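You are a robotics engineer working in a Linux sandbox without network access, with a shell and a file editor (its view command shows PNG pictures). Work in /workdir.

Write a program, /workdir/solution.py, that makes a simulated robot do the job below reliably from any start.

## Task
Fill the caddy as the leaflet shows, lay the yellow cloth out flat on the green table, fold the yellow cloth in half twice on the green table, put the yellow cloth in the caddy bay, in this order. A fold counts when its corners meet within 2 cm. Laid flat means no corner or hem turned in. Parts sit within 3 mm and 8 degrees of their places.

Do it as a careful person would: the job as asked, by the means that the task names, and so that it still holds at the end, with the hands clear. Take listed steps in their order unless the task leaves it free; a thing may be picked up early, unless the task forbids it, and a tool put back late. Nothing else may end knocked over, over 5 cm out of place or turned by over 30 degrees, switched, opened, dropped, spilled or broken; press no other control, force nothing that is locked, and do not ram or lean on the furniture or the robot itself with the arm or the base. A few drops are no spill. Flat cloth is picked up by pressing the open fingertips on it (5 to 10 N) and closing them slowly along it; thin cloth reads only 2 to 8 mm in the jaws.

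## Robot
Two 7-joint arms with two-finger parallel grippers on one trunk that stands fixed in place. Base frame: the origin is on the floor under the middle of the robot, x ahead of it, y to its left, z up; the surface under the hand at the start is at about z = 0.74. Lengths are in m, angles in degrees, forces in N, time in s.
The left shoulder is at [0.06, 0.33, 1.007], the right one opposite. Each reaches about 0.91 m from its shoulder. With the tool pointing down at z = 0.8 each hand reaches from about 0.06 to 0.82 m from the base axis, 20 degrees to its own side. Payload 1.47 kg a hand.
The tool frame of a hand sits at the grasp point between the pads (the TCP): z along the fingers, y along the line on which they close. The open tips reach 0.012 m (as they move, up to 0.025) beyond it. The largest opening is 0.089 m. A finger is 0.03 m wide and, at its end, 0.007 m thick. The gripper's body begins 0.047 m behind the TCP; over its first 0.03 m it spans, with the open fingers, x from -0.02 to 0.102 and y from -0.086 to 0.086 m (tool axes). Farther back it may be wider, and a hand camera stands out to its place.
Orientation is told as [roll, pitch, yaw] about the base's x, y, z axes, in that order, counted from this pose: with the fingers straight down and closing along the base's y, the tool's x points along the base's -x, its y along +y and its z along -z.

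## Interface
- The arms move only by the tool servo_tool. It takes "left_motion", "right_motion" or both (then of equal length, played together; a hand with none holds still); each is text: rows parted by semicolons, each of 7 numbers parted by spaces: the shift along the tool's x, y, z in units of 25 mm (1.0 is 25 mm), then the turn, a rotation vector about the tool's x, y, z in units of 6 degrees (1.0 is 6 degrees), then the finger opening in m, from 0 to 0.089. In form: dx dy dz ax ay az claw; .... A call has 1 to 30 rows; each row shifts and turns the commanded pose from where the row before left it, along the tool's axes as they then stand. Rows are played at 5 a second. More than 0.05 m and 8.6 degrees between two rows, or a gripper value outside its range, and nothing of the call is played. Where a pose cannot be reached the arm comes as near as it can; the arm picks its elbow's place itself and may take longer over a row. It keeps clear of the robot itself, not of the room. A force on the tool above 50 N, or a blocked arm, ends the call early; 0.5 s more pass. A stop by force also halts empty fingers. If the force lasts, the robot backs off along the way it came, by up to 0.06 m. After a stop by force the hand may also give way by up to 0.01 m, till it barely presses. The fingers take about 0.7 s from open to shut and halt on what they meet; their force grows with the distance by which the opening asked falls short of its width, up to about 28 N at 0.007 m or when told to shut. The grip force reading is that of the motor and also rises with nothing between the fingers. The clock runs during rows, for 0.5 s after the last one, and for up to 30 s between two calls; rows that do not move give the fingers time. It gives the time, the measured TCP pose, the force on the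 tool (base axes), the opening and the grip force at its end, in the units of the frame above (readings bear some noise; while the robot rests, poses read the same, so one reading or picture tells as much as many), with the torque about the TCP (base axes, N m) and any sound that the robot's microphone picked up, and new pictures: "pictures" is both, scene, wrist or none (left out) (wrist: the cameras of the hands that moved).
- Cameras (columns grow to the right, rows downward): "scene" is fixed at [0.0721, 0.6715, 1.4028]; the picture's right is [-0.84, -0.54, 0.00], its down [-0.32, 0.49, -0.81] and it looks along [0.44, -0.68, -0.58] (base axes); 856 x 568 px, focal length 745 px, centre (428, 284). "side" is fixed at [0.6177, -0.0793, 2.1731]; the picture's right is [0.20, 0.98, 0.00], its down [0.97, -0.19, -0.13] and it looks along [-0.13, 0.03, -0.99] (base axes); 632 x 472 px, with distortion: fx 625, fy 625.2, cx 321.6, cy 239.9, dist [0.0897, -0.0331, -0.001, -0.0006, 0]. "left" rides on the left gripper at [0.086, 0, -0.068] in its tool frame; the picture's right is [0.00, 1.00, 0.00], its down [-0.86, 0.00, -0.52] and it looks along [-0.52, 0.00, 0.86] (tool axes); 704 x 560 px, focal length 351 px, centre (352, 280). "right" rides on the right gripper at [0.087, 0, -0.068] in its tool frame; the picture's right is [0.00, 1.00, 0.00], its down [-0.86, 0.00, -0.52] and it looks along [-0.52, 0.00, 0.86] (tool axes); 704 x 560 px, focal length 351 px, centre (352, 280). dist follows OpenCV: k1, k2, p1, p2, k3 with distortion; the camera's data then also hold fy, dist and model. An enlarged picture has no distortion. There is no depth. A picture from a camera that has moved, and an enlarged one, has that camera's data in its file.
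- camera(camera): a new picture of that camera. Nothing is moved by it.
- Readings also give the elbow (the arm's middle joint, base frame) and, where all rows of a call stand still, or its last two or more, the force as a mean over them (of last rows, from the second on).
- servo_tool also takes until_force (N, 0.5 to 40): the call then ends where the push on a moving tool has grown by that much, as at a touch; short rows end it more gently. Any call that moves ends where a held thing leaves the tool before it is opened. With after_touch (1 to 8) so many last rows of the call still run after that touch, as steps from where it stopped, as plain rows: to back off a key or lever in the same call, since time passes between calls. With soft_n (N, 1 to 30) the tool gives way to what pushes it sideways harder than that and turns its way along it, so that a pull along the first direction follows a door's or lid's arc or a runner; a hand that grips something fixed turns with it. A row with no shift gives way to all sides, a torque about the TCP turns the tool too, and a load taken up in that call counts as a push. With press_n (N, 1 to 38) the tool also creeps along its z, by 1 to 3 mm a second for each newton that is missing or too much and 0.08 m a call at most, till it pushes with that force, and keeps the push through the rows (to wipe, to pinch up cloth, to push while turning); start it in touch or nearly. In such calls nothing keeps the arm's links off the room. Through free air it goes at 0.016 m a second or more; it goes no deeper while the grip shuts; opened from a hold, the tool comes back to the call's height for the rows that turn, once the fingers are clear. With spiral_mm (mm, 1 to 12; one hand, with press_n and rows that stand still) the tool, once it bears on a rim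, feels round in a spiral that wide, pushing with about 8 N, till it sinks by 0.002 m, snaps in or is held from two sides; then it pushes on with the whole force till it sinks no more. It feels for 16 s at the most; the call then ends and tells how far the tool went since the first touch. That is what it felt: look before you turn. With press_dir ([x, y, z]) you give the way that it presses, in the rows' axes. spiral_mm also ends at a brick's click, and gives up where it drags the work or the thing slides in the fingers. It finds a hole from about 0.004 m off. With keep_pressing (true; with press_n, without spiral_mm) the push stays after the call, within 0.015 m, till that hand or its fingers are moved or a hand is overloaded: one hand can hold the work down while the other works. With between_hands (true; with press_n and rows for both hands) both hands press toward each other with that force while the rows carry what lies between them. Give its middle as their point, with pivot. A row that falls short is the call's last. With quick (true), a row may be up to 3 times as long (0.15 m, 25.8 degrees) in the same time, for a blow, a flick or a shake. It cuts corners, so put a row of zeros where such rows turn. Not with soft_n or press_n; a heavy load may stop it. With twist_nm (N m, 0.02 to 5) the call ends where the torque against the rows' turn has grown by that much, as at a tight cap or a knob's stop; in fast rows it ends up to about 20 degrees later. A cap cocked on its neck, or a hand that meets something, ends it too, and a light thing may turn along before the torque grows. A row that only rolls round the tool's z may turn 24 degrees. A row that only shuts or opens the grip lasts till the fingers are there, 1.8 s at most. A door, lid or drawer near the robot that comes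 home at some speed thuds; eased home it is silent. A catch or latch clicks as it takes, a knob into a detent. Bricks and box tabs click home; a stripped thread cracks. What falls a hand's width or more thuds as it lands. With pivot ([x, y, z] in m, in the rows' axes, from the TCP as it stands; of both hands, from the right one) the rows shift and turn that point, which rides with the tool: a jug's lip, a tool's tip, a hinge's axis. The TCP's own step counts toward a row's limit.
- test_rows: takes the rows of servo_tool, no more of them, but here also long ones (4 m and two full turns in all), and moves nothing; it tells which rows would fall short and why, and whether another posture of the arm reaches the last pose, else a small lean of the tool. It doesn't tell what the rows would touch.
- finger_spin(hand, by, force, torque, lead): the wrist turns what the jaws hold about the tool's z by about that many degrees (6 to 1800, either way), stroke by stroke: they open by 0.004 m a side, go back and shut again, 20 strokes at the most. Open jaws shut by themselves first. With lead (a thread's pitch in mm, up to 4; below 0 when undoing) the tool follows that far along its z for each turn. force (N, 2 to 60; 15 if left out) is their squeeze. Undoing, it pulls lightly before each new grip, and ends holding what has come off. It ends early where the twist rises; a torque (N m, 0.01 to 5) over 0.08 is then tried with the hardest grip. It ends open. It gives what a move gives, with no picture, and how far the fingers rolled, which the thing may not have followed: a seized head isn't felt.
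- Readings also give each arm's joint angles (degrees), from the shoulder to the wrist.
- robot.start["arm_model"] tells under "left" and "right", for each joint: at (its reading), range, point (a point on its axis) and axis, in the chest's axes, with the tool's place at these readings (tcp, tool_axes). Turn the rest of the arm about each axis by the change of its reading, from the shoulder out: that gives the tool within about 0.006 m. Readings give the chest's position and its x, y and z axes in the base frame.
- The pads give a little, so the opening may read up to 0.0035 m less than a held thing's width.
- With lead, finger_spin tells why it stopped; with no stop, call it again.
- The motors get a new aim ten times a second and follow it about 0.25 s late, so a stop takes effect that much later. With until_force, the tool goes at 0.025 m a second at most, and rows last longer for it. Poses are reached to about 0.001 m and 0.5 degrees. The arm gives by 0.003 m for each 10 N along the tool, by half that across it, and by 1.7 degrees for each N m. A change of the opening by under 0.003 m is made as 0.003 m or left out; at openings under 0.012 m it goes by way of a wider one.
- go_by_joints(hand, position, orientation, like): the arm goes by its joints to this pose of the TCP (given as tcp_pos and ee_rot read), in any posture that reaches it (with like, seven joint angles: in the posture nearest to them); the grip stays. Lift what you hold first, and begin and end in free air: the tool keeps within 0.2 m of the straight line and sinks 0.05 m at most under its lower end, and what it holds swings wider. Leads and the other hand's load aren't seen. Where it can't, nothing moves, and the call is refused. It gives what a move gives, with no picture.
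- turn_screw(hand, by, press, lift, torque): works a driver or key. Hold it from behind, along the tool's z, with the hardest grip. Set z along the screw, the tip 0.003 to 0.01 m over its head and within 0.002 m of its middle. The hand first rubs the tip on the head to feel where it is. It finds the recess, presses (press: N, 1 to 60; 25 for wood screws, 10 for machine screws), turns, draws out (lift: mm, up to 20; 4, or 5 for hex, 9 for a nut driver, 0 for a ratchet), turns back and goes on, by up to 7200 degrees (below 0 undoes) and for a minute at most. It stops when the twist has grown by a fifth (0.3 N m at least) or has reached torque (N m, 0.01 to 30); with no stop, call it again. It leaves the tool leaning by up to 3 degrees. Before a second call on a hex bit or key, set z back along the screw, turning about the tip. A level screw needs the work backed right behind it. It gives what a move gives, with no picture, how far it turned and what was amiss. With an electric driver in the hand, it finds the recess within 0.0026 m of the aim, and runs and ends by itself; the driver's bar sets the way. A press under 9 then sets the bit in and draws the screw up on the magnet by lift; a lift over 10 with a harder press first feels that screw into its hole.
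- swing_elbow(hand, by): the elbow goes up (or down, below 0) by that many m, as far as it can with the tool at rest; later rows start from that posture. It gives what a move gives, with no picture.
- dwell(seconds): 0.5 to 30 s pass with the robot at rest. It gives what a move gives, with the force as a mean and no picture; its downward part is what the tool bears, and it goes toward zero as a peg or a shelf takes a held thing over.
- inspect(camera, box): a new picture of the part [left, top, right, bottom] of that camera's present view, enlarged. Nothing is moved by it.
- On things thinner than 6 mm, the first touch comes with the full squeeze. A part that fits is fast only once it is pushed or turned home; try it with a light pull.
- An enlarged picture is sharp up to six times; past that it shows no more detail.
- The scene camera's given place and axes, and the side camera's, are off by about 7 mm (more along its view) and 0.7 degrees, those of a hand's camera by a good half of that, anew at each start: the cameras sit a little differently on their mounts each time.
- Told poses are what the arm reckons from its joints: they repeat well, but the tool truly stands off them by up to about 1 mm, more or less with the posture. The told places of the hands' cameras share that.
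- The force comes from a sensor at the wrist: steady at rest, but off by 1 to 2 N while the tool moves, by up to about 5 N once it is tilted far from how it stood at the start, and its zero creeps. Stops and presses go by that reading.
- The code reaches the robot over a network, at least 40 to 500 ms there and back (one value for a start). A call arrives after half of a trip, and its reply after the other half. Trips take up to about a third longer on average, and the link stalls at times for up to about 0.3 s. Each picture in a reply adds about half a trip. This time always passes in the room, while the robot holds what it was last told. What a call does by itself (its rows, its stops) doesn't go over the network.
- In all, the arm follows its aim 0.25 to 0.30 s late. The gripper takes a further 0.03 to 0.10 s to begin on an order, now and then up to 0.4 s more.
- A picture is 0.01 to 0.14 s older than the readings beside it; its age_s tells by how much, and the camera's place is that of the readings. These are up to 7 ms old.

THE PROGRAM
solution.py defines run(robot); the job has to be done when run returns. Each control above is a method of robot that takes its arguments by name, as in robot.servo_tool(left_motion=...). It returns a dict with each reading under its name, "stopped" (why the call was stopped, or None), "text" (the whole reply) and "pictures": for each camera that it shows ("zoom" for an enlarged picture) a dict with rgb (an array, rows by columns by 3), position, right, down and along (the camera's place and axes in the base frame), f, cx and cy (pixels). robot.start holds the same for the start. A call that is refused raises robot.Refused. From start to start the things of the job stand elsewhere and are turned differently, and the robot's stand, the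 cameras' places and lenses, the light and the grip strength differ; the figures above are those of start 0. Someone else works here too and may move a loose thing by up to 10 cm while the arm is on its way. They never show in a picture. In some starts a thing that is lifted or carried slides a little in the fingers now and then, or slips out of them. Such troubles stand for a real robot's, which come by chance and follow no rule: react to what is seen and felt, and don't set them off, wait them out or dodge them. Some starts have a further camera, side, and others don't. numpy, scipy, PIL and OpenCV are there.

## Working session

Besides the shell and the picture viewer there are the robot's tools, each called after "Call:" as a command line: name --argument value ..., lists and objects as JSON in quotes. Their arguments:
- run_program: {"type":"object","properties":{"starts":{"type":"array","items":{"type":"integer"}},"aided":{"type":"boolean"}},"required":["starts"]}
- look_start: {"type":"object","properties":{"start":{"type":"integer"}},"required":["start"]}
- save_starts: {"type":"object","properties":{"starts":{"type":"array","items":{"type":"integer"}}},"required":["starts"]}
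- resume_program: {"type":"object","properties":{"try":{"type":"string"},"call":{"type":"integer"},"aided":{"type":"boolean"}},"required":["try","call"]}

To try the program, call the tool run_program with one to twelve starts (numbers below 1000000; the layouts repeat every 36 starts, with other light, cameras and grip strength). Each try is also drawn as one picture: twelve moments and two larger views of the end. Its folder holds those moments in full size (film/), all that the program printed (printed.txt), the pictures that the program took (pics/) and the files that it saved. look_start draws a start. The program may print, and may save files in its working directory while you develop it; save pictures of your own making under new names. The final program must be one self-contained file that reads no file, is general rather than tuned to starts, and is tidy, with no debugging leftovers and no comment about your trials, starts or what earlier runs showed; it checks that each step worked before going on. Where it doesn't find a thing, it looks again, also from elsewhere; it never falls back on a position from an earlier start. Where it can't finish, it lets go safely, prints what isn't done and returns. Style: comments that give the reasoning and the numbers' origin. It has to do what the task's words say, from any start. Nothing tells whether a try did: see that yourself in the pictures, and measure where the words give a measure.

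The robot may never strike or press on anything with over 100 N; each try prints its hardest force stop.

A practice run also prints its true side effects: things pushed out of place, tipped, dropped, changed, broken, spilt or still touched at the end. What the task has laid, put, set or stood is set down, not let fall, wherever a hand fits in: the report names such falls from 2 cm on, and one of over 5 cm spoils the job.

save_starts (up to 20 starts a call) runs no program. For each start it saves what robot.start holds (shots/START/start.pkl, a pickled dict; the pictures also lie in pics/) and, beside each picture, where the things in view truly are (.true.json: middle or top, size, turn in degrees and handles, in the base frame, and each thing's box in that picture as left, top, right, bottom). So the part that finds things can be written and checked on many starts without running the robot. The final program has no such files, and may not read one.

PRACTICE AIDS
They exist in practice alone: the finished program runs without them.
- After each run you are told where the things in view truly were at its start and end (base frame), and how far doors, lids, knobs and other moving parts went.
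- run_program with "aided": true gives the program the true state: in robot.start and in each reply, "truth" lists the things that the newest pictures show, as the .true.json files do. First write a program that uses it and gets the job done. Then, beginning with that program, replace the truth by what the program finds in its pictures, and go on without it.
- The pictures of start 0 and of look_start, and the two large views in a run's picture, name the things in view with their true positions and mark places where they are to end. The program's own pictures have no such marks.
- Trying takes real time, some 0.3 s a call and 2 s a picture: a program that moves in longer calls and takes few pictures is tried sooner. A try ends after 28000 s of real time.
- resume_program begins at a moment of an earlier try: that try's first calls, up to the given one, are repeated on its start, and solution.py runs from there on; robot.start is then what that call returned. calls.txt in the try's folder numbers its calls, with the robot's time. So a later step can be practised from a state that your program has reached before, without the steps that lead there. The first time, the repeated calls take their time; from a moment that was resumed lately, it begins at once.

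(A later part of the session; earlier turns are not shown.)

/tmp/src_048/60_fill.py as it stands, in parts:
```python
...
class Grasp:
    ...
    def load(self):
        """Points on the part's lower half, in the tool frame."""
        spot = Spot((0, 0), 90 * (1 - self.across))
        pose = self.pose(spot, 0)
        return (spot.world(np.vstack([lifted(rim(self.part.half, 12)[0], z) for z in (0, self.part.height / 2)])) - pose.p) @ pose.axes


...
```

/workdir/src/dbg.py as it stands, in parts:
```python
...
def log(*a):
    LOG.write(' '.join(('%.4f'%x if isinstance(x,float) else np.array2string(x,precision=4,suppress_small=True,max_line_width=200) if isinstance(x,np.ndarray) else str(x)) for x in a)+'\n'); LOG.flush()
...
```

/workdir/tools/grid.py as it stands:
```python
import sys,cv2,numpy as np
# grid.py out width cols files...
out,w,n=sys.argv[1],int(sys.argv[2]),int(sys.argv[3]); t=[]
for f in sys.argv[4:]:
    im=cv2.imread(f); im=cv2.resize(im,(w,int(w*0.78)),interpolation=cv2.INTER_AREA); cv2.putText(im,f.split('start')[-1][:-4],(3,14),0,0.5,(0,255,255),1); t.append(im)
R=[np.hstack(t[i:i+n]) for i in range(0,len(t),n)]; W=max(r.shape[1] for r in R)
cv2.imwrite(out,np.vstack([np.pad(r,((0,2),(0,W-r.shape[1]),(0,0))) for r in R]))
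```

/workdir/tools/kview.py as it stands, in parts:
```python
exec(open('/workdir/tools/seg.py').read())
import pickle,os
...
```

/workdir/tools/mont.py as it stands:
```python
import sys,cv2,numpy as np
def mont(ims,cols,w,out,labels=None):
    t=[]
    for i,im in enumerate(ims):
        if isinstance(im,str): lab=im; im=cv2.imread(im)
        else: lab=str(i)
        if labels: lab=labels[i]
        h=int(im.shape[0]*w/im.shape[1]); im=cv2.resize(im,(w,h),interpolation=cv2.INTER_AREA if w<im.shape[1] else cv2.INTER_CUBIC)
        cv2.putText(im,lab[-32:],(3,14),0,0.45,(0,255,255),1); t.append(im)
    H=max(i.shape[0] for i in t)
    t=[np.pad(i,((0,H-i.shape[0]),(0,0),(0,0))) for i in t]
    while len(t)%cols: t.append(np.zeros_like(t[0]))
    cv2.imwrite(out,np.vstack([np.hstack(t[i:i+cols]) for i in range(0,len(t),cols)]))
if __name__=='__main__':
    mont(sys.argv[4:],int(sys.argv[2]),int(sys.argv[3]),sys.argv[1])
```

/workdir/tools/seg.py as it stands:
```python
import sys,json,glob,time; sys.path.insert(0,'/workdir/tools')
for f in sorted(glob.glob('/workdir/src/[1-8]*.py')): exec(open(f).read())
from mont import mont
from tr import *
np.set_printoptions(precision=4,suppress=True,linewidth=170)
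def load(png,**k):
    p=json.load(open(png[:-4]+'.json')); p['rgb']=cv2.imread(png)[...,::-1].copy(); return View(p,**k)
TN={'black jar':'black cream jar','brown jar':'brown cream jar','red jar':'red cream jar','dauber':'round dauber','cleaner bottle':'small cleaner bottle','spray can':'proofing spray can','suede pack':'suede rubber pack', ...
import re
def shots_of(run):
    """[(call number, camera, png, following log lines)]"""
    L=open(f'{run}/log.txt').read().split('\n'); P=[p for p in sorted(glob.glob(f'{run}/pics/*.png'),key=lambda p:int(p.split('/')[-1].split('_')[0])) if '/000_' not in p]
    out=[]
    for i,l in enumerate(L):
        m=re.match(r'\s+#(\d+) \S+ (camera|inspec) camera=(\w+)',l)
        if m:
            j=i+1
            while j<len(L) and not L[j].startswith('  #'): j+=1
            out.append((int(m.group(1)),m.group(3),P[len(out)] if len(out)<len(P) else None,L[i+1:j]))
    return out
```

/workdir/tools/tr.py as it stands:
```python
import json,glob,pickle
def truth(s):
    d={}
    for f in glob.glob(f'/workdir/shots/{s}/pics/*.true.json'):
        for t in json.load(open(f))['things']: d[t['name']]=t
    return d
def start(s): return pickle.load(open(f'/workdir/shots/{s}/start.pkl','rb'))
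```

```bash
cd /workdir; f=""; for s in 14 16 21 22 29 2; do o=$(ls runs/049_start$s/d*_over.jpg | head -1); a=$(ls runs/049_start$s/d*_shut.jpg | head -1); b=$(ls runs/049_start$s/d*_laid.jpg | head -1); n=$(basename $o | cut -c2-3); p=$(ls runs/049_start$s/pics/*_left.png); f="$f $a $b"; done; python3 tools/grid.py v/a.jpg 480 4 $f; grep -E "EDGE |SLIDE" runs/049_start{14,16,21,22,29,2}/log.txt | cut -c1-100
```

```text
runs/049_start14/log.txt:   SLIDE [ 0.0149 -0.2348] -89.9618 0.2939 0.5700
runs/049_start14/log.txt:   EDGE -0.0007 147
runs/049_start14/log.txt:   SLIDE [0.0051 0.0016] -0.0141 0.2939 0.5700
runs/049_start14/log.txt:   EDGE -0.0009 147
runs/049_start14/log.txt:   SLIDE [0.002  0.0005] 0.1921 0.2939 0.5700
runs/049_start14/log.txt:   SLIDE [0.154  0.1295] 110.0606 0.2140 0.4900
runs/049_start14/log.txt:   EDGE -0.0007 113
runs/049_start14/log.txt:   SLIDE [0.0028 0.0013] -0.0212 0.2140 0.4900
runs/049_start16/log.txt:   SLIDE [ 0.0163 -0.26  ] -89.5977 0.2936 0.5900
runs/049_start16/log.txt:   EDGE -0.0001 148
runs/049_start16/log.txt:   SLIDE [0.0016 0.0022] -0.7002 0.2936 0.5900
runs/049_start21/log.txt:   SLIDE [ 0.0166 -0.3579] -90.0583 0.2931 0.5400
runs/049_start21/log.txt:   EDGE -0.0009 90
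runs/049_start21/log.txt:   SLIDE [ 0.0002 -0.0015] -0.3214 0.2931 0.5400
runs/049_start22/log.txt:   SLIDE [ 0.0155 -0.366 ] -89.9632 0.2929 0.3900
runs/049_start22/log.txt:   EDGE -0.0014 72
runs/049_start22/log.txt:   SLIDE [0.0024 0.0006] -0.2250 0.2929 0.3900
runs/049_start22/log.txt:   SLIDE [0.1528 0.0497] 108.8413 0.2133 0.3900
runs/049_start22/log.txt:   EDGE 0.0003 85
runs/049_start22/log.txt:   SLIDE [0.0037 0.0014] 0.3541 0.2133 0.3900
runs/049_start29/log.txt:   SLIDE [ 0.0163 -0.3603] -89.4649 0.2941 0.4900
runs/049_start29/log.txt:   EDGE -0.0017 92
runs/049_start29/log.txt:   SLIDE [ 0.0064 -0.0042] -0.0652 0.2941 0.4900
runs/049_start29/log.txt:   EDGE -0.0019 88
runs/049_start29/log.txt:   SLIDE [ 0.0012 -0.0018] 0.1872 0.2941 0.4900
runs/049_start29/log.txt:   SLIDE [0.1465 0.0495] 110.6234 0.2165 0.4900
runs/049_start29/log.txt:   EDGE 0.0002 101
runs/049_start29/log.txt:   SLIDE [-0.0016  0.0012] -0.4630 0.2165 0.4900
runs/049_start2/log.txt:   SLIDE [ 0.015  -0.2366] -89.6496 0.2939 0.5700
runs/049_start2/log.txt:   EDGE -0.0008 146
runs/049_start2/log.txt:   SLIDE [0.0044 0.0019] -0.3769 0.2939 0.5700
runs/049_start2/log.txt:   SLIDE [0.1509 0.1311] 110.0380 0.2120 0.4900
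runs/049_start2/log.txt:   EDGE -0.0007 117
runs/049_start2/log.txt:   SLIDE [0.0064 0.0007] 1.4005 0.2120 0.4900
runs/049_start2/log.txt:   EDGE -0.0001 111
runs/049_start2/log.txt:   SLIDE [0.0017 0.0005] -0.3217 0.2120 0.4900
runs/049_start2/log.txt:   SLIDE [ 0.0165 -0.2361] -90.6460 0.2942 0.5700
```

View /workdir/v/a.jpg

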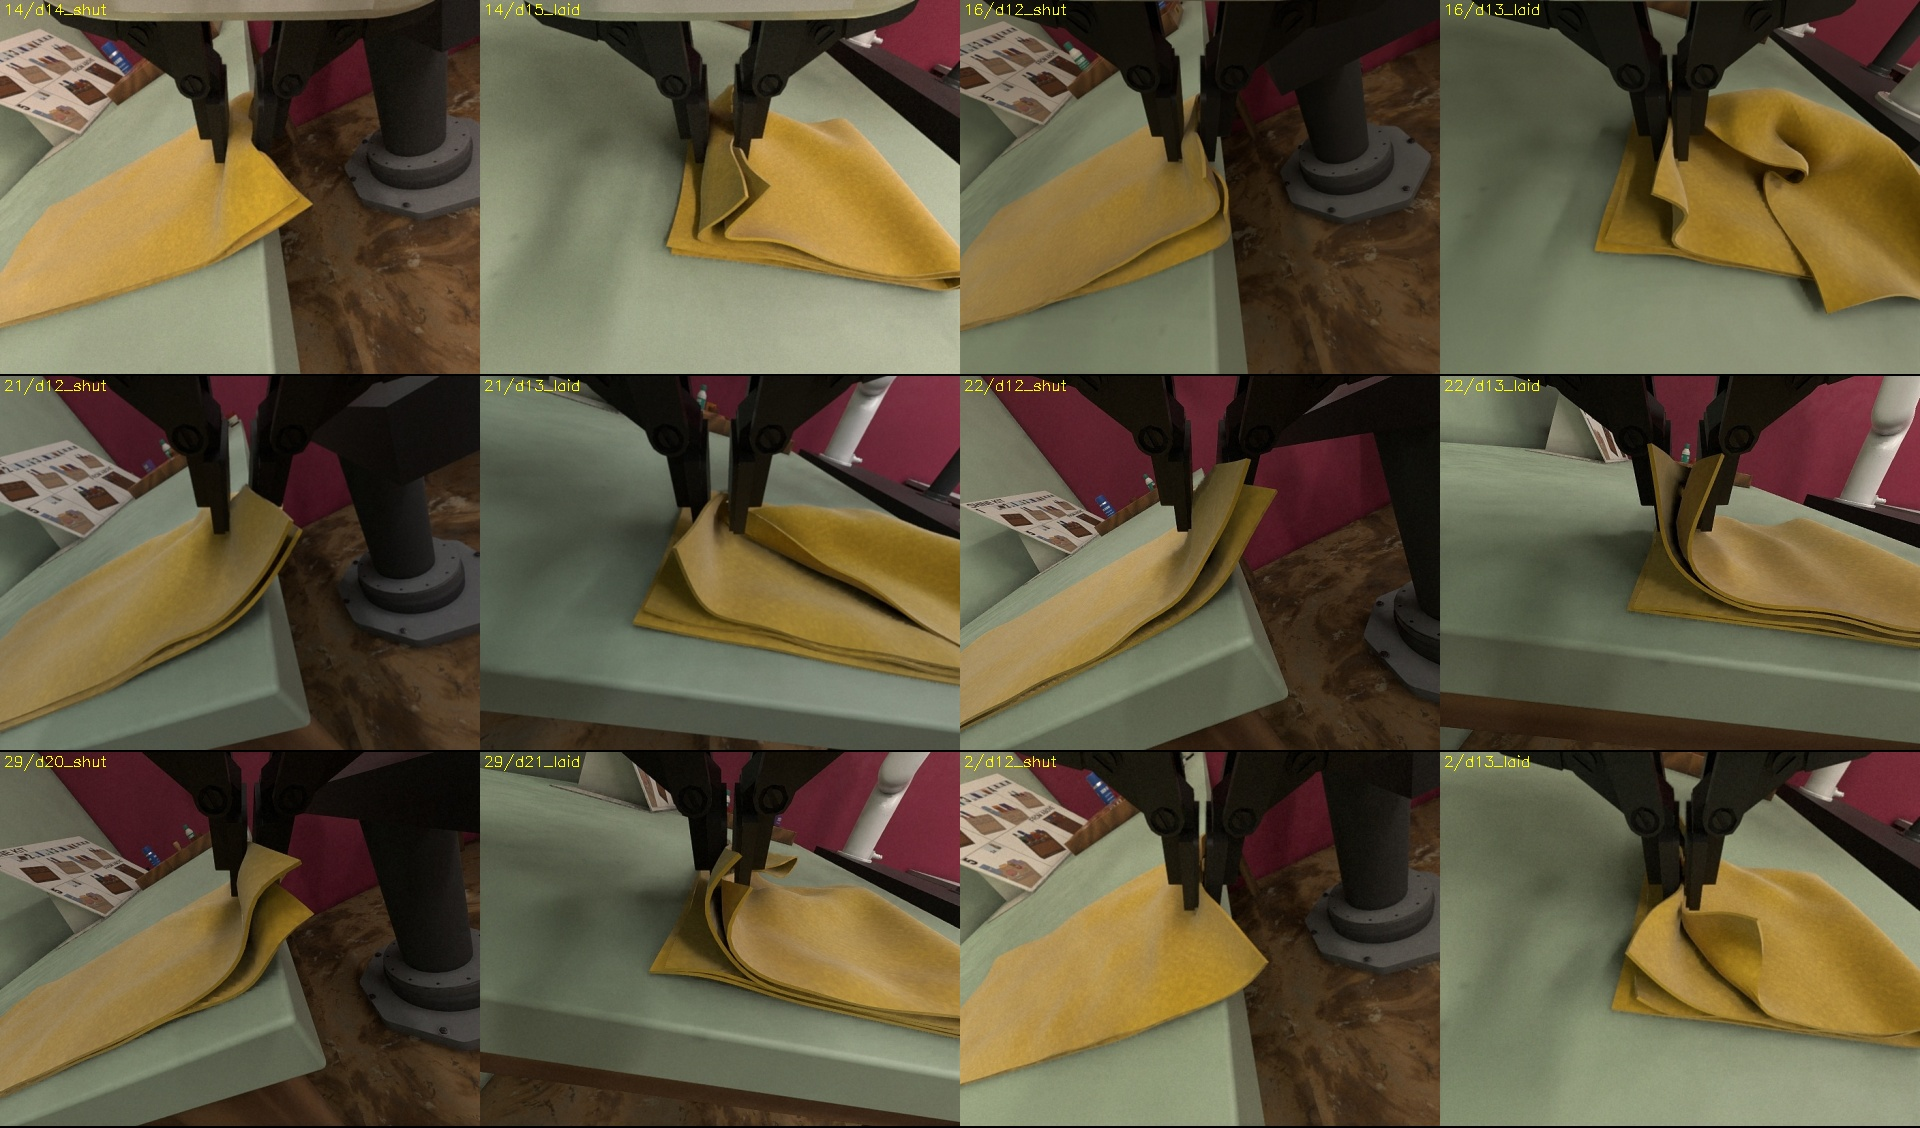

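```bash
cd /workdir; for s in 14 16 21 22 29 2; do echo == $s; grep -m1 -B7 "  C shut" runs/049_start$s/log.txt | grep servo | cut -c1-150; done; echo; for d in runs/048_* runs/049_*; do python3 - $d <<'E'
import sys,re,numpy as np,json
d=sys.argv[1]; T=open(d+'/log.txt').read(); s=int(d.split('start')[1])
fr=[t for t in json.load(open(f'shots/{s}/pics/000_scene.true.json')) if t['name']=='wooden caddy'][0]['centre'][0]-0.21 if 1 else 0
for m in re.finditer(r'C shut 2\d\d\(\d+\) (\[\[.*\]\]) w (\S+)',T):
    c=np.array(eval(m[1])); c=c[np.argsort(c[:,0])]; print(d[5:],'over %.1f'%(1000*(fr-(c[2:,0].mean()-0.2945))),'w',m[2],end=' | ')
E
done
```

```text
== 14
  #246 386.9 servo_  l n2 p[0.3064, 0.5851, 0.8108] r[30.8, -13.1, -97.7] F[-1.0, 0.3, 1.2] w0.0715 g0 j7=-18 e[0.08 0.37 1.3 ]
  #247 389.5 servo_  l n10 p[0.307, 0.585, 0.7536] r[30.8, -13.1, -97.7] F[-0.9, -0.1, 1.0] w0.0715 g0 j7=-30 e[0.11 0.42 1.29]
  #248 390.8 servo_  l n4 p[0.3261, 0.5852, 0.7539] r[30.8, -13.1, -97.7] F[-1.2, 0.0, 1.0] w0.0715 g0 j7=-29 e[0.12 0.42 1.28]
  #249 394.1 servo_  l n12 p[0.3098, 0.5874, 0.7738] r[30.8, -12.9, -97.6] F[-0.9, 0.2, 1.0] w0.0144 g4 j7=-26 e[0.1  0.4  1.29]
  #250 395.1 servo_  l n1 p[0.3098, 0.5874, 0.7738] r[30.8, -12.9, -97.6] F[-0.8, -0.2, 1.0] w0.0127 g25 j7=-26 e[0.1  0.4  1.29]
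== 16
  #205 377.6 servo_  l n2 p[0.2077, 0.6048, 0.8102] r[30.8, -13.0, -97.5] F[-0.5, 1.5, 0.0] w0.0720 g0 j7=-26 e[0.06 0.36 1.3 ]
  #206 380.4 servo_  l n10 p[0.207, 0.6045, 0.754] r[30.8, -12.9, -97.5] F[-0.5, 1.6, -0.1] w0.0720 g0 j7=-37 e[0.08 0.42 1.29]
  #207 382.0 servo_  l n4 p[0.2263, 0.6047, 0.7538] r[30.8, -12.9, -97.5] F[-0.8, 1.6, 0.0] w0.0720 g0 j7=-35 e[0.09 0.42 1.29]
  #208 386.0 servo_  l n12 p[0.2105, 0.6068, 0.7737] r[31.1, -12.8, -97.5] F[-0.4, 1.5, -0.2] w0.0137 g0 j7=-33 e[0.08 0.4  1.29]
  #209 387.2 servo_  l n1 p[0.2105, 0.6068, 0.7737] r[31.0, -12.8, -97.5] F[-0.6, 1.6, -0.2] w0.0088 g22 j7=-33 e[0.08 0.4  1.3 ]
== 21
  #201 350.5 servo_  l n2 p[0.2555, 0.5552, 0.8119] r[32.7, -21.5, -103.3] F[2.3, 1.5, 2.3] w0.0720 g0 j7=-20 e[0.07 0.37 1.3 ]
  #202 353.1 servo_  l n10 p[0.2554, 0.5545, 0.7546] r[32.7, -21.5, -103.3] F[2.4, 1.9, 2.3] w0.0720 g0 j7=-30 e[0.1  0.42 1.29]
  #203 354.6 servo_  l n4 p[0.2763, 0.5547, 0.7547] r[32.6, -21.5, -103.3] F[2.4, 1.6, 2.2] w0.0720 g0 j7=-28 e[0.1  0.42 1.29]
  #204 358.0 servo_  l n12 p[0.2603, 0.5583, 0.7742] r[32.7, -21.3, -103.2] F[2.6, 2.0, 2.5] w0.0129 g2 j7=-26 e[0.09 0.41 1.29]
  #205 359.6 servo_  l n1 p[0.2604, 0.5583, 0.7743] r[32.7, -21.3, -103.2] F[2.5, 2.0, 2.5] w0.0087 g23 j7=-26 e[0.09 0.41 1.29]
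== 22
  #180 352.6 servo_  l n2 p[0.4084, 0.4095, 0.8118] r[35.4, -29.5, -109.6] F[1.4, 1.6, -1.2] w0.0720 g0 j7=-9 e[0.11 0.36 1.3 ]
  #181 355.4 servo_  l n10 p[0.4082, 0.4097, 0.7553] r[35.4, -29.5, -109.5] F[1.5, 1.6, -1.1] w0.0720 g0 j7=-21 e[0.16 0.39 1.28]
  #182 357.0 servo_  l n4 p[0.4263, 0.4097, 0.7553] r[35.4, -29.5, -109.6] F[1.6, 1.4, -1.2] w0.0720 g0 j7=-20 e[0.17 0.39 1.28]
  #183 360.9 servo_  l n11 p[0.4111, 0.4144, 0.7744] r[35.3, -29.8, -109.5] F[1.8, 1.4, -1.5] w0.0137 g3 j7=-17 e[0.15 0.38 1.29]
  #184 362.6 servo_  l n1 p[0.4112, 0.4144, 0.7744] r[35.3, -29.8, -109.5] F[1.8, 1.4, -1.3] w0.0112 g25 j7=-17 e[0.15 0.38 1.29]
== 29
  #383 666.0 servo_  l n2 p[0.3059, 0.5076, 0.8121] r[33.7, -25.5, -106.1] F[0.0, 0.7, 0.1] w0.0720 g0 j7=-16 e[0.08 0.37 1.3 ]
  #384 668.7 servo_  l n10 p[0.3059, 0.5067, 0.7551] r[33.7, -25.5, -106.1] F[-0.3, 0.4, 0.1] w0.0720 g0 j7=-26 e[0.12 0.42 1.29]
  #385 670.2 servo_  l n4 p[0.3258, 0.5065, 0.7548] r[33.7, -25.5, -106.1] F[-0.2, 0.7, 0.3] w0.0720 g0 j7=-24 e[0.12 0.42 1.28]
  #386 673.9 servo_  l n11 p[0.3104, 0.5104, 0.7743] r[33.7, -25.6, -106.1] F[0.0, 0.6, 0.3] w0.0107 g0 j7=-22 e[0.11 0.4  1.29]
  #387 679.6 servo_  l n1 p[0.3104, 0.5104, 0.7743] r[33.7, -25.6, -106.1] F[0.1, 0.6, 0.2] w0.0027 g4 j7=-22 e[0.11 0.4  1.29]
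== 2
  #194 358.2 servo_  l n2 p[0.3095, 0.5853, 0.8106] r[30.7, -12.8, -97.4] F[0.7, 0.2, -0.3] w0.0720 g0 j7=-18 e[0.08 0.37 1.3 ]
  #195 360.9 servo_  l n10 p[0.31, 0.5848, 0.7538] r[30.7, -12.8, -97.5] F[0.7, 0.3, -0.4] w0.0720 g0 j7=-31 e[0.12 0.41 1.29]
  #196 362.5 servo_  l n4 p[0.3259, 0.5849, 0.7536] r[30.7, -12.8, -97.4] F[0.6, 0.1, -0.5] w0.0720 g0 j7=-30 e[0.13 0.42 1.28]
  #197 366.0 servo_  l n12 p[0.3103, 0.5875, 0.7731] r[31.0, -12.9, -97.7] F[0.6, 0.2, -0.4] w0.0134 g0 j7=-27 e[0.11 0.4  1.29]
  #198 367.2 servo_  l n1 p[0.3103, 0.5874, 0.7732] r[31.0, -12.9, -97.7] F[0.6, 0.1, -0.1] w0.0029 g24 j7=-27 e[0.11 0.4  1.29]
Traceback (most recent call last):
  File "<stdin>", line 3, in <module>
TypeError: string indices must be integers, not 'str'
Traceback (most recent call last):
  File "<stdin>", line 3, in <module>
TypeError: string indices must be integers, not 'str'
Traceback (most recent call last):
  File "<stdin>", line 3, in <module>
TypeError: string indices must be integers, not 'str'
Traceback (most recent call last):
  File "<stdin>", line 3, in <module>
TypeError: string indices must be integers, not 'str'
Traceback (most recent call last):
  File "<stdin>", line 3, in <module>
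TypeError: string indices must be integers, not 'str'
Traceback (most recent call last):
  File "<stdin>", line 3, in <module>
TypeError: string indices must be integers, not 'str'
Traceback (most recent call last):
  File "<stdin>", line 3, in <module>
TypeError: string indices must be integers, not 'str'
Traceback (most recent call last):
  File "<stdin>", line 3, in <module>
TypeError: string indices must be integers, not 'str'
Traceback (most recent call last):
  File "<stdin>", line 3, in <module>
TypeError: string indices must be integers, not 'str'
Traceback (most recent call last):
  File "<stdin>", line 3, in <module>
TypeError: string indices must be integers, not 'str'
Traceback (most recent call last):
  File "<stdin>", line 3, in <module>
TypeError: string indices must be integers, not 'str'
Traceback (most recent call last):
  File "<stdin>", line 3, in <module>
TypeError: string indices must be integers, not 'str'
Traceback (most recent call last):
  File "<stdin>", line 3, in <module>
TypeError: string indices must be integers, not 'str'
Traceback (most recent call last):
  File "<stdin>", line 3, in <module>
TypeError: string indices must be integers, not 'str'
Traceback (most recent call last):
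  File "<stdin>", line 3, in <module>
TypeError: string indices must be integers, not 'str'
Traceback (most recent call last):
  File "<stdin>", line 3, in <module>
TypeError: string indices must be integers, not 'str'
Traceback (most recent call last):
  File "<stdin>", line 3, in <module>
TypeError: string indices must be integers, not 'str'
Traceback (most recent call last):
  File "<stdin>", line 3, in <module>
TypeError: string indices must be integers, not 'str'
Traceback (most recent call last):
  File "<stdin>", line 3, in <module>
TypeError: string indices must be integers, not 'str'
Traceback (most recent call last):
  File "<stdin>", line 3, in <module>
TypeError: string indices must be integers, not 'str'
Traceback (most recent call last):
  File "<stdin>", line 3, in <module>
TypeError: string indices must be integers, not 'str'
Traceback (most recent call last):
  File "<stdin>", line 3, in <module>
TypeError: string indices must be integers, not 'str'
Traceback (most recent call last):
  File "<stdin>", line 3, in <module>
TypeError: string indices must be integers, not 'str'
Traceback (most recent call last):
  File "<stdin>", line 3, in <module>
TypeError: string indices must be integers, not 'str'
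```

```bash
cd /workdir; cat > /tmp/k7.py <<'E'
exec(open('/workdir/tools/seg.py').read())
import re,glob
for d in sorted(glob.glob('runs/048_*')+glob.glob('runs/049_*')):
    T=open(d+'/log.txt').read(); s=int(d.split('start')[1]); fr=truth(s)['wooden caddy']['centre'][0]-0.21
    for m in re.finditer(r'C shut 2\d\d\(\d+\) (\[\[.*\]\]) w (\S+)',T):
        c=np.array(eval(m[1])); c=c[np.argsort(c[:,0])]; print(d[6:].replace('start',''),'%.1f'%(1000*(fr-(c[2:,0].mean()-0.2945))),'w',m[2],end=' | ')
E
python3 /tmp/k7.py; python3 tools/grid.py v/a.jpg 480 4 $(for s in 14 16 21 22 29 2; do ls runs/049_start$s/d*_over.jpg | head -1; done) runs/049_start{2,31}/film/$(ls runs/049_start2/film | tail -1)
```

```text
48_0 17.5 w 0.0027 | 48_14 20.5 w 0.0032 | 48_14 27.0 w 0.0036 | 48_16 18.5 w 0.0029 | 48_25 15.5 w 0.0027 | 48_25 19.0 w 0.0030 | 48_29 20.0 w 0.0027 | 48_3 27.5 w 0.0028 | 48_31 25.5 w 0.0025 | 48_31 30.5 w 0.0037 | 48_32 19.5 w 0.0027 | 48_5 18.5 w 0.0027 | 48_8 19.0 w 0.0024 | 49_1 19.0 w 0.0025 | 49_14 21.0 w 0.0127 | 49_16 24.0 w 0.0088 | 49_18 20.0 w 0.0029 | 49_2 20.5 w 0.0029 | 49_21 23.0 w 0.0087 | 49_22 24.5 w 0.0112 | 49_28 20.0 w 0.0027 | 49_29 21.0 w 0.0027 | 49_6 20.5 w 0.0028 | [ WARN:0@0.034] global loadsave.cpp:275 findDecoder imread_('runs/049_start31/film/11_905s.png'): can't open/read file: check file path/integrity
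Traceback (most recent call last):
  File "/workdir/tools/grid.py", line 5, in <module>
    im=cv2.imread(f); im=cv2.resize(im,(w,int(w*0.78)),interpolation=cv2.INTER_AREA); cv2.putText(im,f.split('start')[-1][:-4],(3,14),0,0.5,(0,255,255),1); t.append(im)
                         ~~~~~~~~~~^^^^^^^^^^^^^^^^^^^^^^^^^^^^^^^^^^^^^^^^^^^^^^^^^
cv2.error: OpenCV(4.12.0) /io/opencv/modules/imgproc/src/resize.cpp:4208: error: (-215:Assertion failed) !ssize.empty() in function 'resize'
```

```bash
cd /workdir; grep -n -B10 -A22 "TROUBLE the cloth is not in" runs/049_start28/log.txt | cut -c1-260 | sed 's/press_dir=\[[^]]*\]//; s/orientation=.*like=\[[^]]*\]//'; echo; grep -E "^STATE|TROUBLE|GRIP" runs/049_start20/log.txt | cut -c1-200; grep -E "^STATE|TROUBLE" runs/049_start1/log.txt | cut -c1-200 | head -12
```

```text
90-  #70 117.2 servo_ press_n=7  l n3 p[0.373, 0.2213, 0.7656] r[2.0, -0.1, -95.9] F[-2.2, -0.5, 8.1] w0.0364 g2 j7=104 e[0.11 0.31 1.3 ]
91-   PRESS left 0.0015 0.0360 1.0055 8.1000 at 15.8491
92-  #71 120.0 servo_ press_n=7  l n7 p[0.3837, 0.2205, 0.7661] r[4.5, 0.0, -96.0] F[-2.4, 0.8, 6.9] w0.0116 g1 j7=106 e[0.11 0.31 1.3 ]
93-  #72 125.6 servo_  l n1 p[0.3851, 0.2198, 0.7659] r[4.8, -0.1, -96.0] F[0.6, 0.0, 4.5] w0.0031 g5 j7=106 e[0.11 0.31 1.3 ] r n1 p[0.5998, 0.1892, 0.7695] r[-0.3, 18.5, -138.7] F[-2.7, 1.2, 7.4] w0.0031 g22 j7=4 e[ 0.26 -0.14  1.12]
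94-   SHUT [('right', 0.0031, 21.8, 7.4), ('left', 0.0031, 4.7, 4.5)]
95-  #73 127.0 servo_  l n4 p[0.3837, 0.2201, 0.7863] r[4.7, 0.0, -96.0] F[2.2, -0.4, -0.4] w0.0031 g4 j7=105 e[0.09 0.32 1.3 ] r n4 p[0.5993, 0.1873, 0.7849] r[-0.1, 17.9, -138.7] F[-2.4, 0.7, 0.1] w0.0027 g22 j7=4 e[ 0.26 -0.14  1.13]
96-   GRIP [('right', 0.0027, 22.3, 0.04, 0.0, 18), ('left', 0.0031, 4.3, 0.036, 0.0015, 2)]
97-  #74 130.6 servo_  l n15 p[0.3208, 0.4517, 1.0973] r[-0.3, -10.6, -89.8] F[0.0, -2.5, -0.2] w0.0027 g3 j7=77 e[-0.08  0.38  1.27] r n15 p[0.319, 0.2471, 1.097] r[3.5, 7.3, -90.1] F[0.2, 2.0, 0.0] w0.0027 g21 j7=-20 e[ 0.15 -0.17  1.24]
98-  #75 132.4 servo_ until_force=3 l n30 p[0.3213, 0.4844, 1.0976] r[-0.3, -10.5, -89.7] F[0.1, 0.0, -0.1] w0.0000 g18 j7=73 e[-0.07  0.38  1.27] STOP stopped in row 7 (left hand): the held thing left the tool; the commanded pose is now the measured one
99-   STRETCH 0.1967 0.2216
100:TROUBLE the cloth is not in the fingers
101-  #76 136.3 go_by_ hand=left position=[0.42, 0.4102831120827951, 1.06]  l n1 p[0.
102-  #77 139.6 servo_  r n28 p[0.415, 0.3603, 1.1713] r[-39.5, 26.3, -178.8] F[-9.3, -9.1, -4.6] w0.0027 g22 j7=53 e[ 0.15 -0.16  1.23] right hand out of reach, approached as far as the arm can: row 13 (row 13: the arm would meet the other arm; short by 0.007
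103-  #78 142.0 servo_  r n3 p[0.4112, 0.3586, 1.1692] r[-39.2, 25.8, -179.0] F[-4.3, -5.5, -0.5] w0.0143 g0 j7=54 e[ 0.15 -0.16  1.23]
104-  #79 143.2 servo_  r n3 p[0.4128, 0.3497, 1.1692] r[-40.0, 26.2, -179.3] F[-8.1, 1.4, -3.8] w0.0394 g0 j7=53 e[ 0.15 -0.17  1.24]
105-  #80 144.4 servo_  r n3 p[0.4101, 0.3274, 1.1706] r[-40.3, 26.1, -179.0] F[-8.0, 6.3, -1.7] w0.0388 g0 j7=51 e[ 0.14 -0.19  1.26]
106-  #81 145.8 servo_  r n4 p[0.4194, 0.3208, 1.2239] r[-40.1, 26.9, -180.0] F[-0.4, -0.1, 0.7] w0.0551 g0 j7=51 e[ 0.15 -0.18  1.25]
107-  #82 147.4 servo_  l n3 p[0.42, 0.4102, 1.0601] r[0.0, 0.1, 102.4] F[0.0, 0.1, -0.2] w0.0347 g0 j7=-90 e[0.   0.32 1.3 ]
108-  #83 148.4 servo_  l n2 p[0.4183, 0.4126, 1.1163] r[0.1, -0.3, 102.6] F[-0.7, 5.3, -5.4] w0.0347 g0 j7=-90 e[0.01 0.32 1.3 ]
109-  #84 149.8 go_by_ hand=right position=[0.36389840292559955, -0.08971688791720486, 0.96] orientation=[0.0, 0.0, -170.21557288592444] like=[38.35502695493472, -15.205003565770232, 0.0, 133.93398760137376, -0.003653505441564292, 61.27578874604268, 28.5733892
110-TROUBLE stopped (left hand): the force on the tool passed its limit at 59 N (the readings are from after the stop) (hand on the other arm); the commanded pose is now the measured one
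111-  #85 151.0 go_by_ hand=right position=[0.36389840292559955, -0.08971688791720486, 0.96] orientation=[0.0, 0.0, -168.05087391027917] like=[38.354922958248274, -15.20562149114753, 0.0, 133.93455722105463, -0.003656195419080039, 61.27583698573769, 26.4085875
112-TROUBLE stopped (left hand): the force on the tool passed its limit at 60 N (the readings are from after the stop); the commanded pose is now the measured one
113-  #86 153.5 go_by_ hand=right position=[0.36389840292559955, -0.08971688791720486, 0.96] orientation=[0.0, 0.0, -166.3365206606005] like=[38.35482830627906, -15.206106853320238, 0.0, 133.93500465034938, -0.0036583251076675923, 61.27587480482577, 24.6941407
114-  #87 153.5 camera camera=right
115-   CADDY [ 1.501  -3.7011] held [3.8984 0.2831] -0.1 0.0 16.0000
116-  #88 156.1 go_by_ hand=left position=[0.4967523089116698, 0.336298861130939, 1.1332773834458183] orientation=[0.0, 0.0, 180.0] like=[-0.8421962028493828, -6.692614652112782, 0.0, 96.93298992457399, 0.005707986991211013, 89.75857737659354, -0.8422429645513
117-  #89 157.5 servo_  l n2 p[0.4969, 0.3363, 1.133] r[0.0, 0.0, 180.0] F[-0.1, 0.1, -0.1] w0.0887 g0 j7=-1 e[0.08 0.33 1.3 ]
118-  #90 157.5 camera camera=left
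119-STATE 0.0171 0.2000 True 0.0314 False  [[0.392, 0.365, 0.802], [0.415, 0.376, 0.762], [0.425, 0.339, 0.741], [0.432, 0.315, 0.741]]
120-   EDGES []
121-  #91 158.9 servo_  l n1 p[0.4969, 0.3363, 1.1331] r[0.0, 0.0, 180.0] F[-0.2, -0.2, 0.0] w0.0394 g0 j7=-1 e[0.08 0.33 1.3 ]
122-  #92 160.9 go_by_ hand=left position=[0.3590233085413741, 0.3611838798810185, 0.8232809917355373] orientation=[0.0, 0.0, 145.11590526354422] like=[-5.9701500929215685, -17.677985410057335, 0.0, 161.7799640515135, 0.004679510887200415, 35.896899892383516, 

STATE 0.0157 0.2000 True 0.0300 False  [[0.669, 0.246, 0.745], [0.637, 0.163, 0.742], [0.64, 0.132, 0.741], [0.518, 0.297, 0.763]]
   GRIP [('left', 0.0035, 2.2, 0.04, 0.0, 0)]
STATE 0.0294 0.3500 True 0.0420 False  [[0.49, 0.298, 0.75], [0.541, 0.275, 0.741], [0.458, 0.18, 0.741], [0.494, 0.057, 0.742]]
   GRIP [('right', 0.0064, 12.0, 0.04, 0.0, 0), ('left', 0.0032, 2.7, 0.036, 0.0015, 2)]
STATE 0.0581 0.6900 True 0.0091 False  [[0.573, 0.29, 0.742], [0.495, 0.355, 0.743], [0.456, 0.064, 0.745], [0.672, 0.065, 0.751]]
   GRIP [('right', 0.0019, 6.3, 0.036, 0.0015, 2), ('left', 0.0026, 24.8, 0.036, 0.0015, 2)]
STATE 0.0834 0.9700 True 0.0160 False  [[0.374, 0.297, 0.741], [0.658, 0.311, 0.754], [0.677, 0.022, 0.741], [0.389, 0.024, 0.75]]
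STATE 0.0839 0.9800 True 0.0175 False s [[0.343, 0.257, 0.741], [0.628, 0.274, 0.753], [0.644, -0.019, 0.741], [0.357, -0.016, 0.748]]
   GRIP [('right', 0.0029, 6.1, 0.036, 0.0015, 9), ('left', 0.0029, 7.0, 0.036, 0.0015, 2)]
STATE 0.0843 0.9700 True 0.0154 False  [[0.387, 0.324, 0.741], [0.668, 0.316, 0.752], [0.668, 0.025, 0.741], [0.379, 0.046, 0.75]]
STATE 0.0842 0.9700 True 0.0158 False s [[0.351, 0.284, 0.741], [0.636, 0.278, 0.746], [0.632, -0.014, 0.741], [0.345, 0.009, 0.747]]
   GRIP [('right', 0.0026, 5.2, 0.036, 0.0015, 27), ('left', 0.0026, 25.0, 0.036, 0.0015, 2)]
STATE 0.0721 0.8500 True 0.0138 False  [[0.665, 0.036, 0.771], [0.629, 0.292, 0.743], [0.413, 0.298, 0.744], [0.437, 0.009, 0.749]]
STATE 0.0759 0.8900 True 0.0143 False s [[0.708, 0.028, 0.775], [0.673, 0.289, 0.743], [0.433, 0.297, 0.744], [0.449, 0.007, 0.749]]
STATE 0.0853 0.9900 True 0.0137 False s [[0.731, 0.008, 0.752], [0.715, 0.288, 0.756], [0.434, 0.296, 0.744], [0.451, 0.007, 0.749]]
TROUBLE smooth the cloth is out of reach
STATE 0.0851 0.9900 True 0.0136 False s [[0.731, 0.008, 0.752], [0.727, 0.292, 0.751], [0.435, 0.296, 0.744], [0.451, 0.007, 0.749]]
   GRIP [('right', 0.0029, 4.5, 0.036, 0.0015, 27), ('left', 0.0029, 9.3, 0.036, 0.0015, 2)]
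STATE 0.0731 0.8500 True 0.0138 False  [[0.373, 0.293, 0.741], [0.665, 0.299, 0.745], [0.653, 0.034, 0.744], [0.432, 0.016, 0.75]]
STATE 0.0830 0.9700 True 0.0139 False s [[0.396, 0.288, 0.741], [0.687, 0.303, 0.745], [0.715, 0.026, 0.744], [0.429, 0.009, 0.749]]
TROUBLE smooth the cloth is out of reach
STATE 0.0837 0.9800 True 0.0126 False s [[0.399, 0.291, 0.741], [0.691, 0.311, 0.742], [0.715, 0.025, 0.744], [0.429, 0.01, 0.748]]
   GRIP [('right', 0.0026, 5.5, 0.04, 0.0, 9), ('left', 0.0026, 5.9, 0.036, 0.0015, 2)]
STATE 0.0842 0.9800 True 0.0136 False  [[0.372, 0.319, 0.741], [0.661, 0.352, 0.741], [0.696, 0.078, 0.741], [0.415, 0.041, 0.75]]
STATE 0.0842 0.9800 True 0.0164 False s [[0.345, 0.276, 0.741], [0.634, 0.308, 0.741], [0.667, 0.032, 0.741], [0.384, -0.002, 0.747]]
   GRIP [('right', 0.0019, 3.9, 0.04, 0.0, 0), ('left', 0.0038, 2.5, 0.036, 0.0015, 2)]
TROUBLE the cloth is not in the fingers
STATE 0.0441 0.5200 True 0.0734 False  [[0.509, 0.271, 0.756], [0.492, 0.038, 0.741], [0.471, 0.223, 0.748], [0.487, 0.407, 0.75]]
   GRIP [('left', 0.0026, 24.8, 0.04, 0.0, 0)]
STATE 0.0373 0.4400 True 0.0617 False  [[0.492, 0.298, 0.75], [0.57, 0.213, 0.75], [0.489, 0.089, 0.748], [0.41, 0.125, 0.741]]
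   GRIP [('right', 0.0029, 24.8, 0.04, 0.0, 0), ('left', 0.0035, 24.9, 0.04, 0.0, 0)]
STATE 0.0486 0.5700 True 0.0241 False  [[0.636, 0.351, 0.741], [0.484, 0.284, 0.753], [0.533, 0.013, 0.751], [0.594, 0.151, 0.752]]
   GRIP [('right', 0.0067, 15.2, 0.036, 0.0015, 2), ('left', 0.0029, 5.4, 0.036, 0.0015, 2)]
STATE 0.0819 0.9500 True 0.0132 False  [[0.375, 0.289, 0.742], [0.66, 0.301, 0.746], [0.697, 0.032, 0.744], [0.412, 0.01, 0.75]]
STATE 0.0837 0.9800 True 0.0192 False s [[0.35, 0.261, 0.742], [0.636, 0.273, 0.745], [0.666, -0.004, 0.744], [0.384, -0.022, 0.741]]
STATE 0.0171 0.2100 True 0.0604 False  [[0.557, 0.44, 0.741], [0.567, 0.345, 0.741], [0.588, 0.327, 0.741], [0.411, 0.407, 0.741]]
STATE 0.0408 0.4900 True 0.0420 False  [[0.321, 0.524, 0.741], [0.503, 0.571, 0.75], [0.367, 0.456, 0.742], [0.37, 0.264, 0.751]]
STATE 0.0692 0.8000 True 0.0185 False  [[0.546, 0.527, 0.756], [0.274, 0.481, 0.741], [0.341, 0.24, 0.741], [0.506, 0.304, 0.769]]
TROUBLE smooth the cloth is out of reach
TROUBLE smooth the cloth is out of reach
STATE 0.0647 0.7500 True 0.0272 False s [[0.559, 0.501, 0.756], [0.3, 0.435, 0.741], [0.365, 0.222, 0.742], [0.536, 0.282, 0.77]]
STATE 0.0822 0.9400 True 0.0412 False  [[0.559, 0.549, 0.755], [0.561, 0.314, 0.742], [0.339, 0.214, 0.76], [0.298, 0.481, 0.76]]
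STATE 0.0839 0.9700 True 0.0173 False s [[0.582, 0.557, 0.748], [0.623, 0.296, 0.761], [0.348, 0.214, 0.75], [0.3, 0.494, 0.754]]
STATE 0.0852 0.9800 True 0.0050 True s [[0.578, 0.558, 0.748], [0.635, 0.275, 0.754], [0.347, 0.214, 0.75], [0.296, 0.495, 0.756]]
TROUBLE iron the cloth is out of reach
STATE 0.0854 0.9800 True 0.0066 True i [[0.598, 0.545, 0.748], [0.658, 0.26, 0.751], [0.367, 0.214, 0.764], [0.315, 0.483, 0.752]]
STATE 0.0465 0.5300 True 0.0508 False  [[0.369, 0.439, 0.741], [0.436, 0.661, 0.751], [0.371, 0.501, 0.745], [0.39, 0.284, 0.763]]
```

```bash
cd /workdir; python3 tools/grid.py v/a.jpg 400 5 runs/049_start20/d0[3-9]*.jpg runs/049_start20/d1[0-8]*.jpg runs/049_start28/d0[2-5]*.jpg; grep -E "CADDY|AGAIN" runs/049_start22/log.txt | sed -n 4,7p
```

```text
   CADDY [ 2.8664 -4.1273] held [ 2.6719 -4.088 ] -0.3 0.0 17.0000
   CADDY [ 0.2552 -4.0648] held [ 2.8664 -4.1273] -0.3 0.0 22.0000
   CADDY [-0.2604 -4.5244] held [ 0.2552 -4.0648] -0.3 0.0 21.0000
   CADDY [-0.2336 -4.499 ] held [-0.2604 -4.5244] -0.3 0.0 21.0000
```

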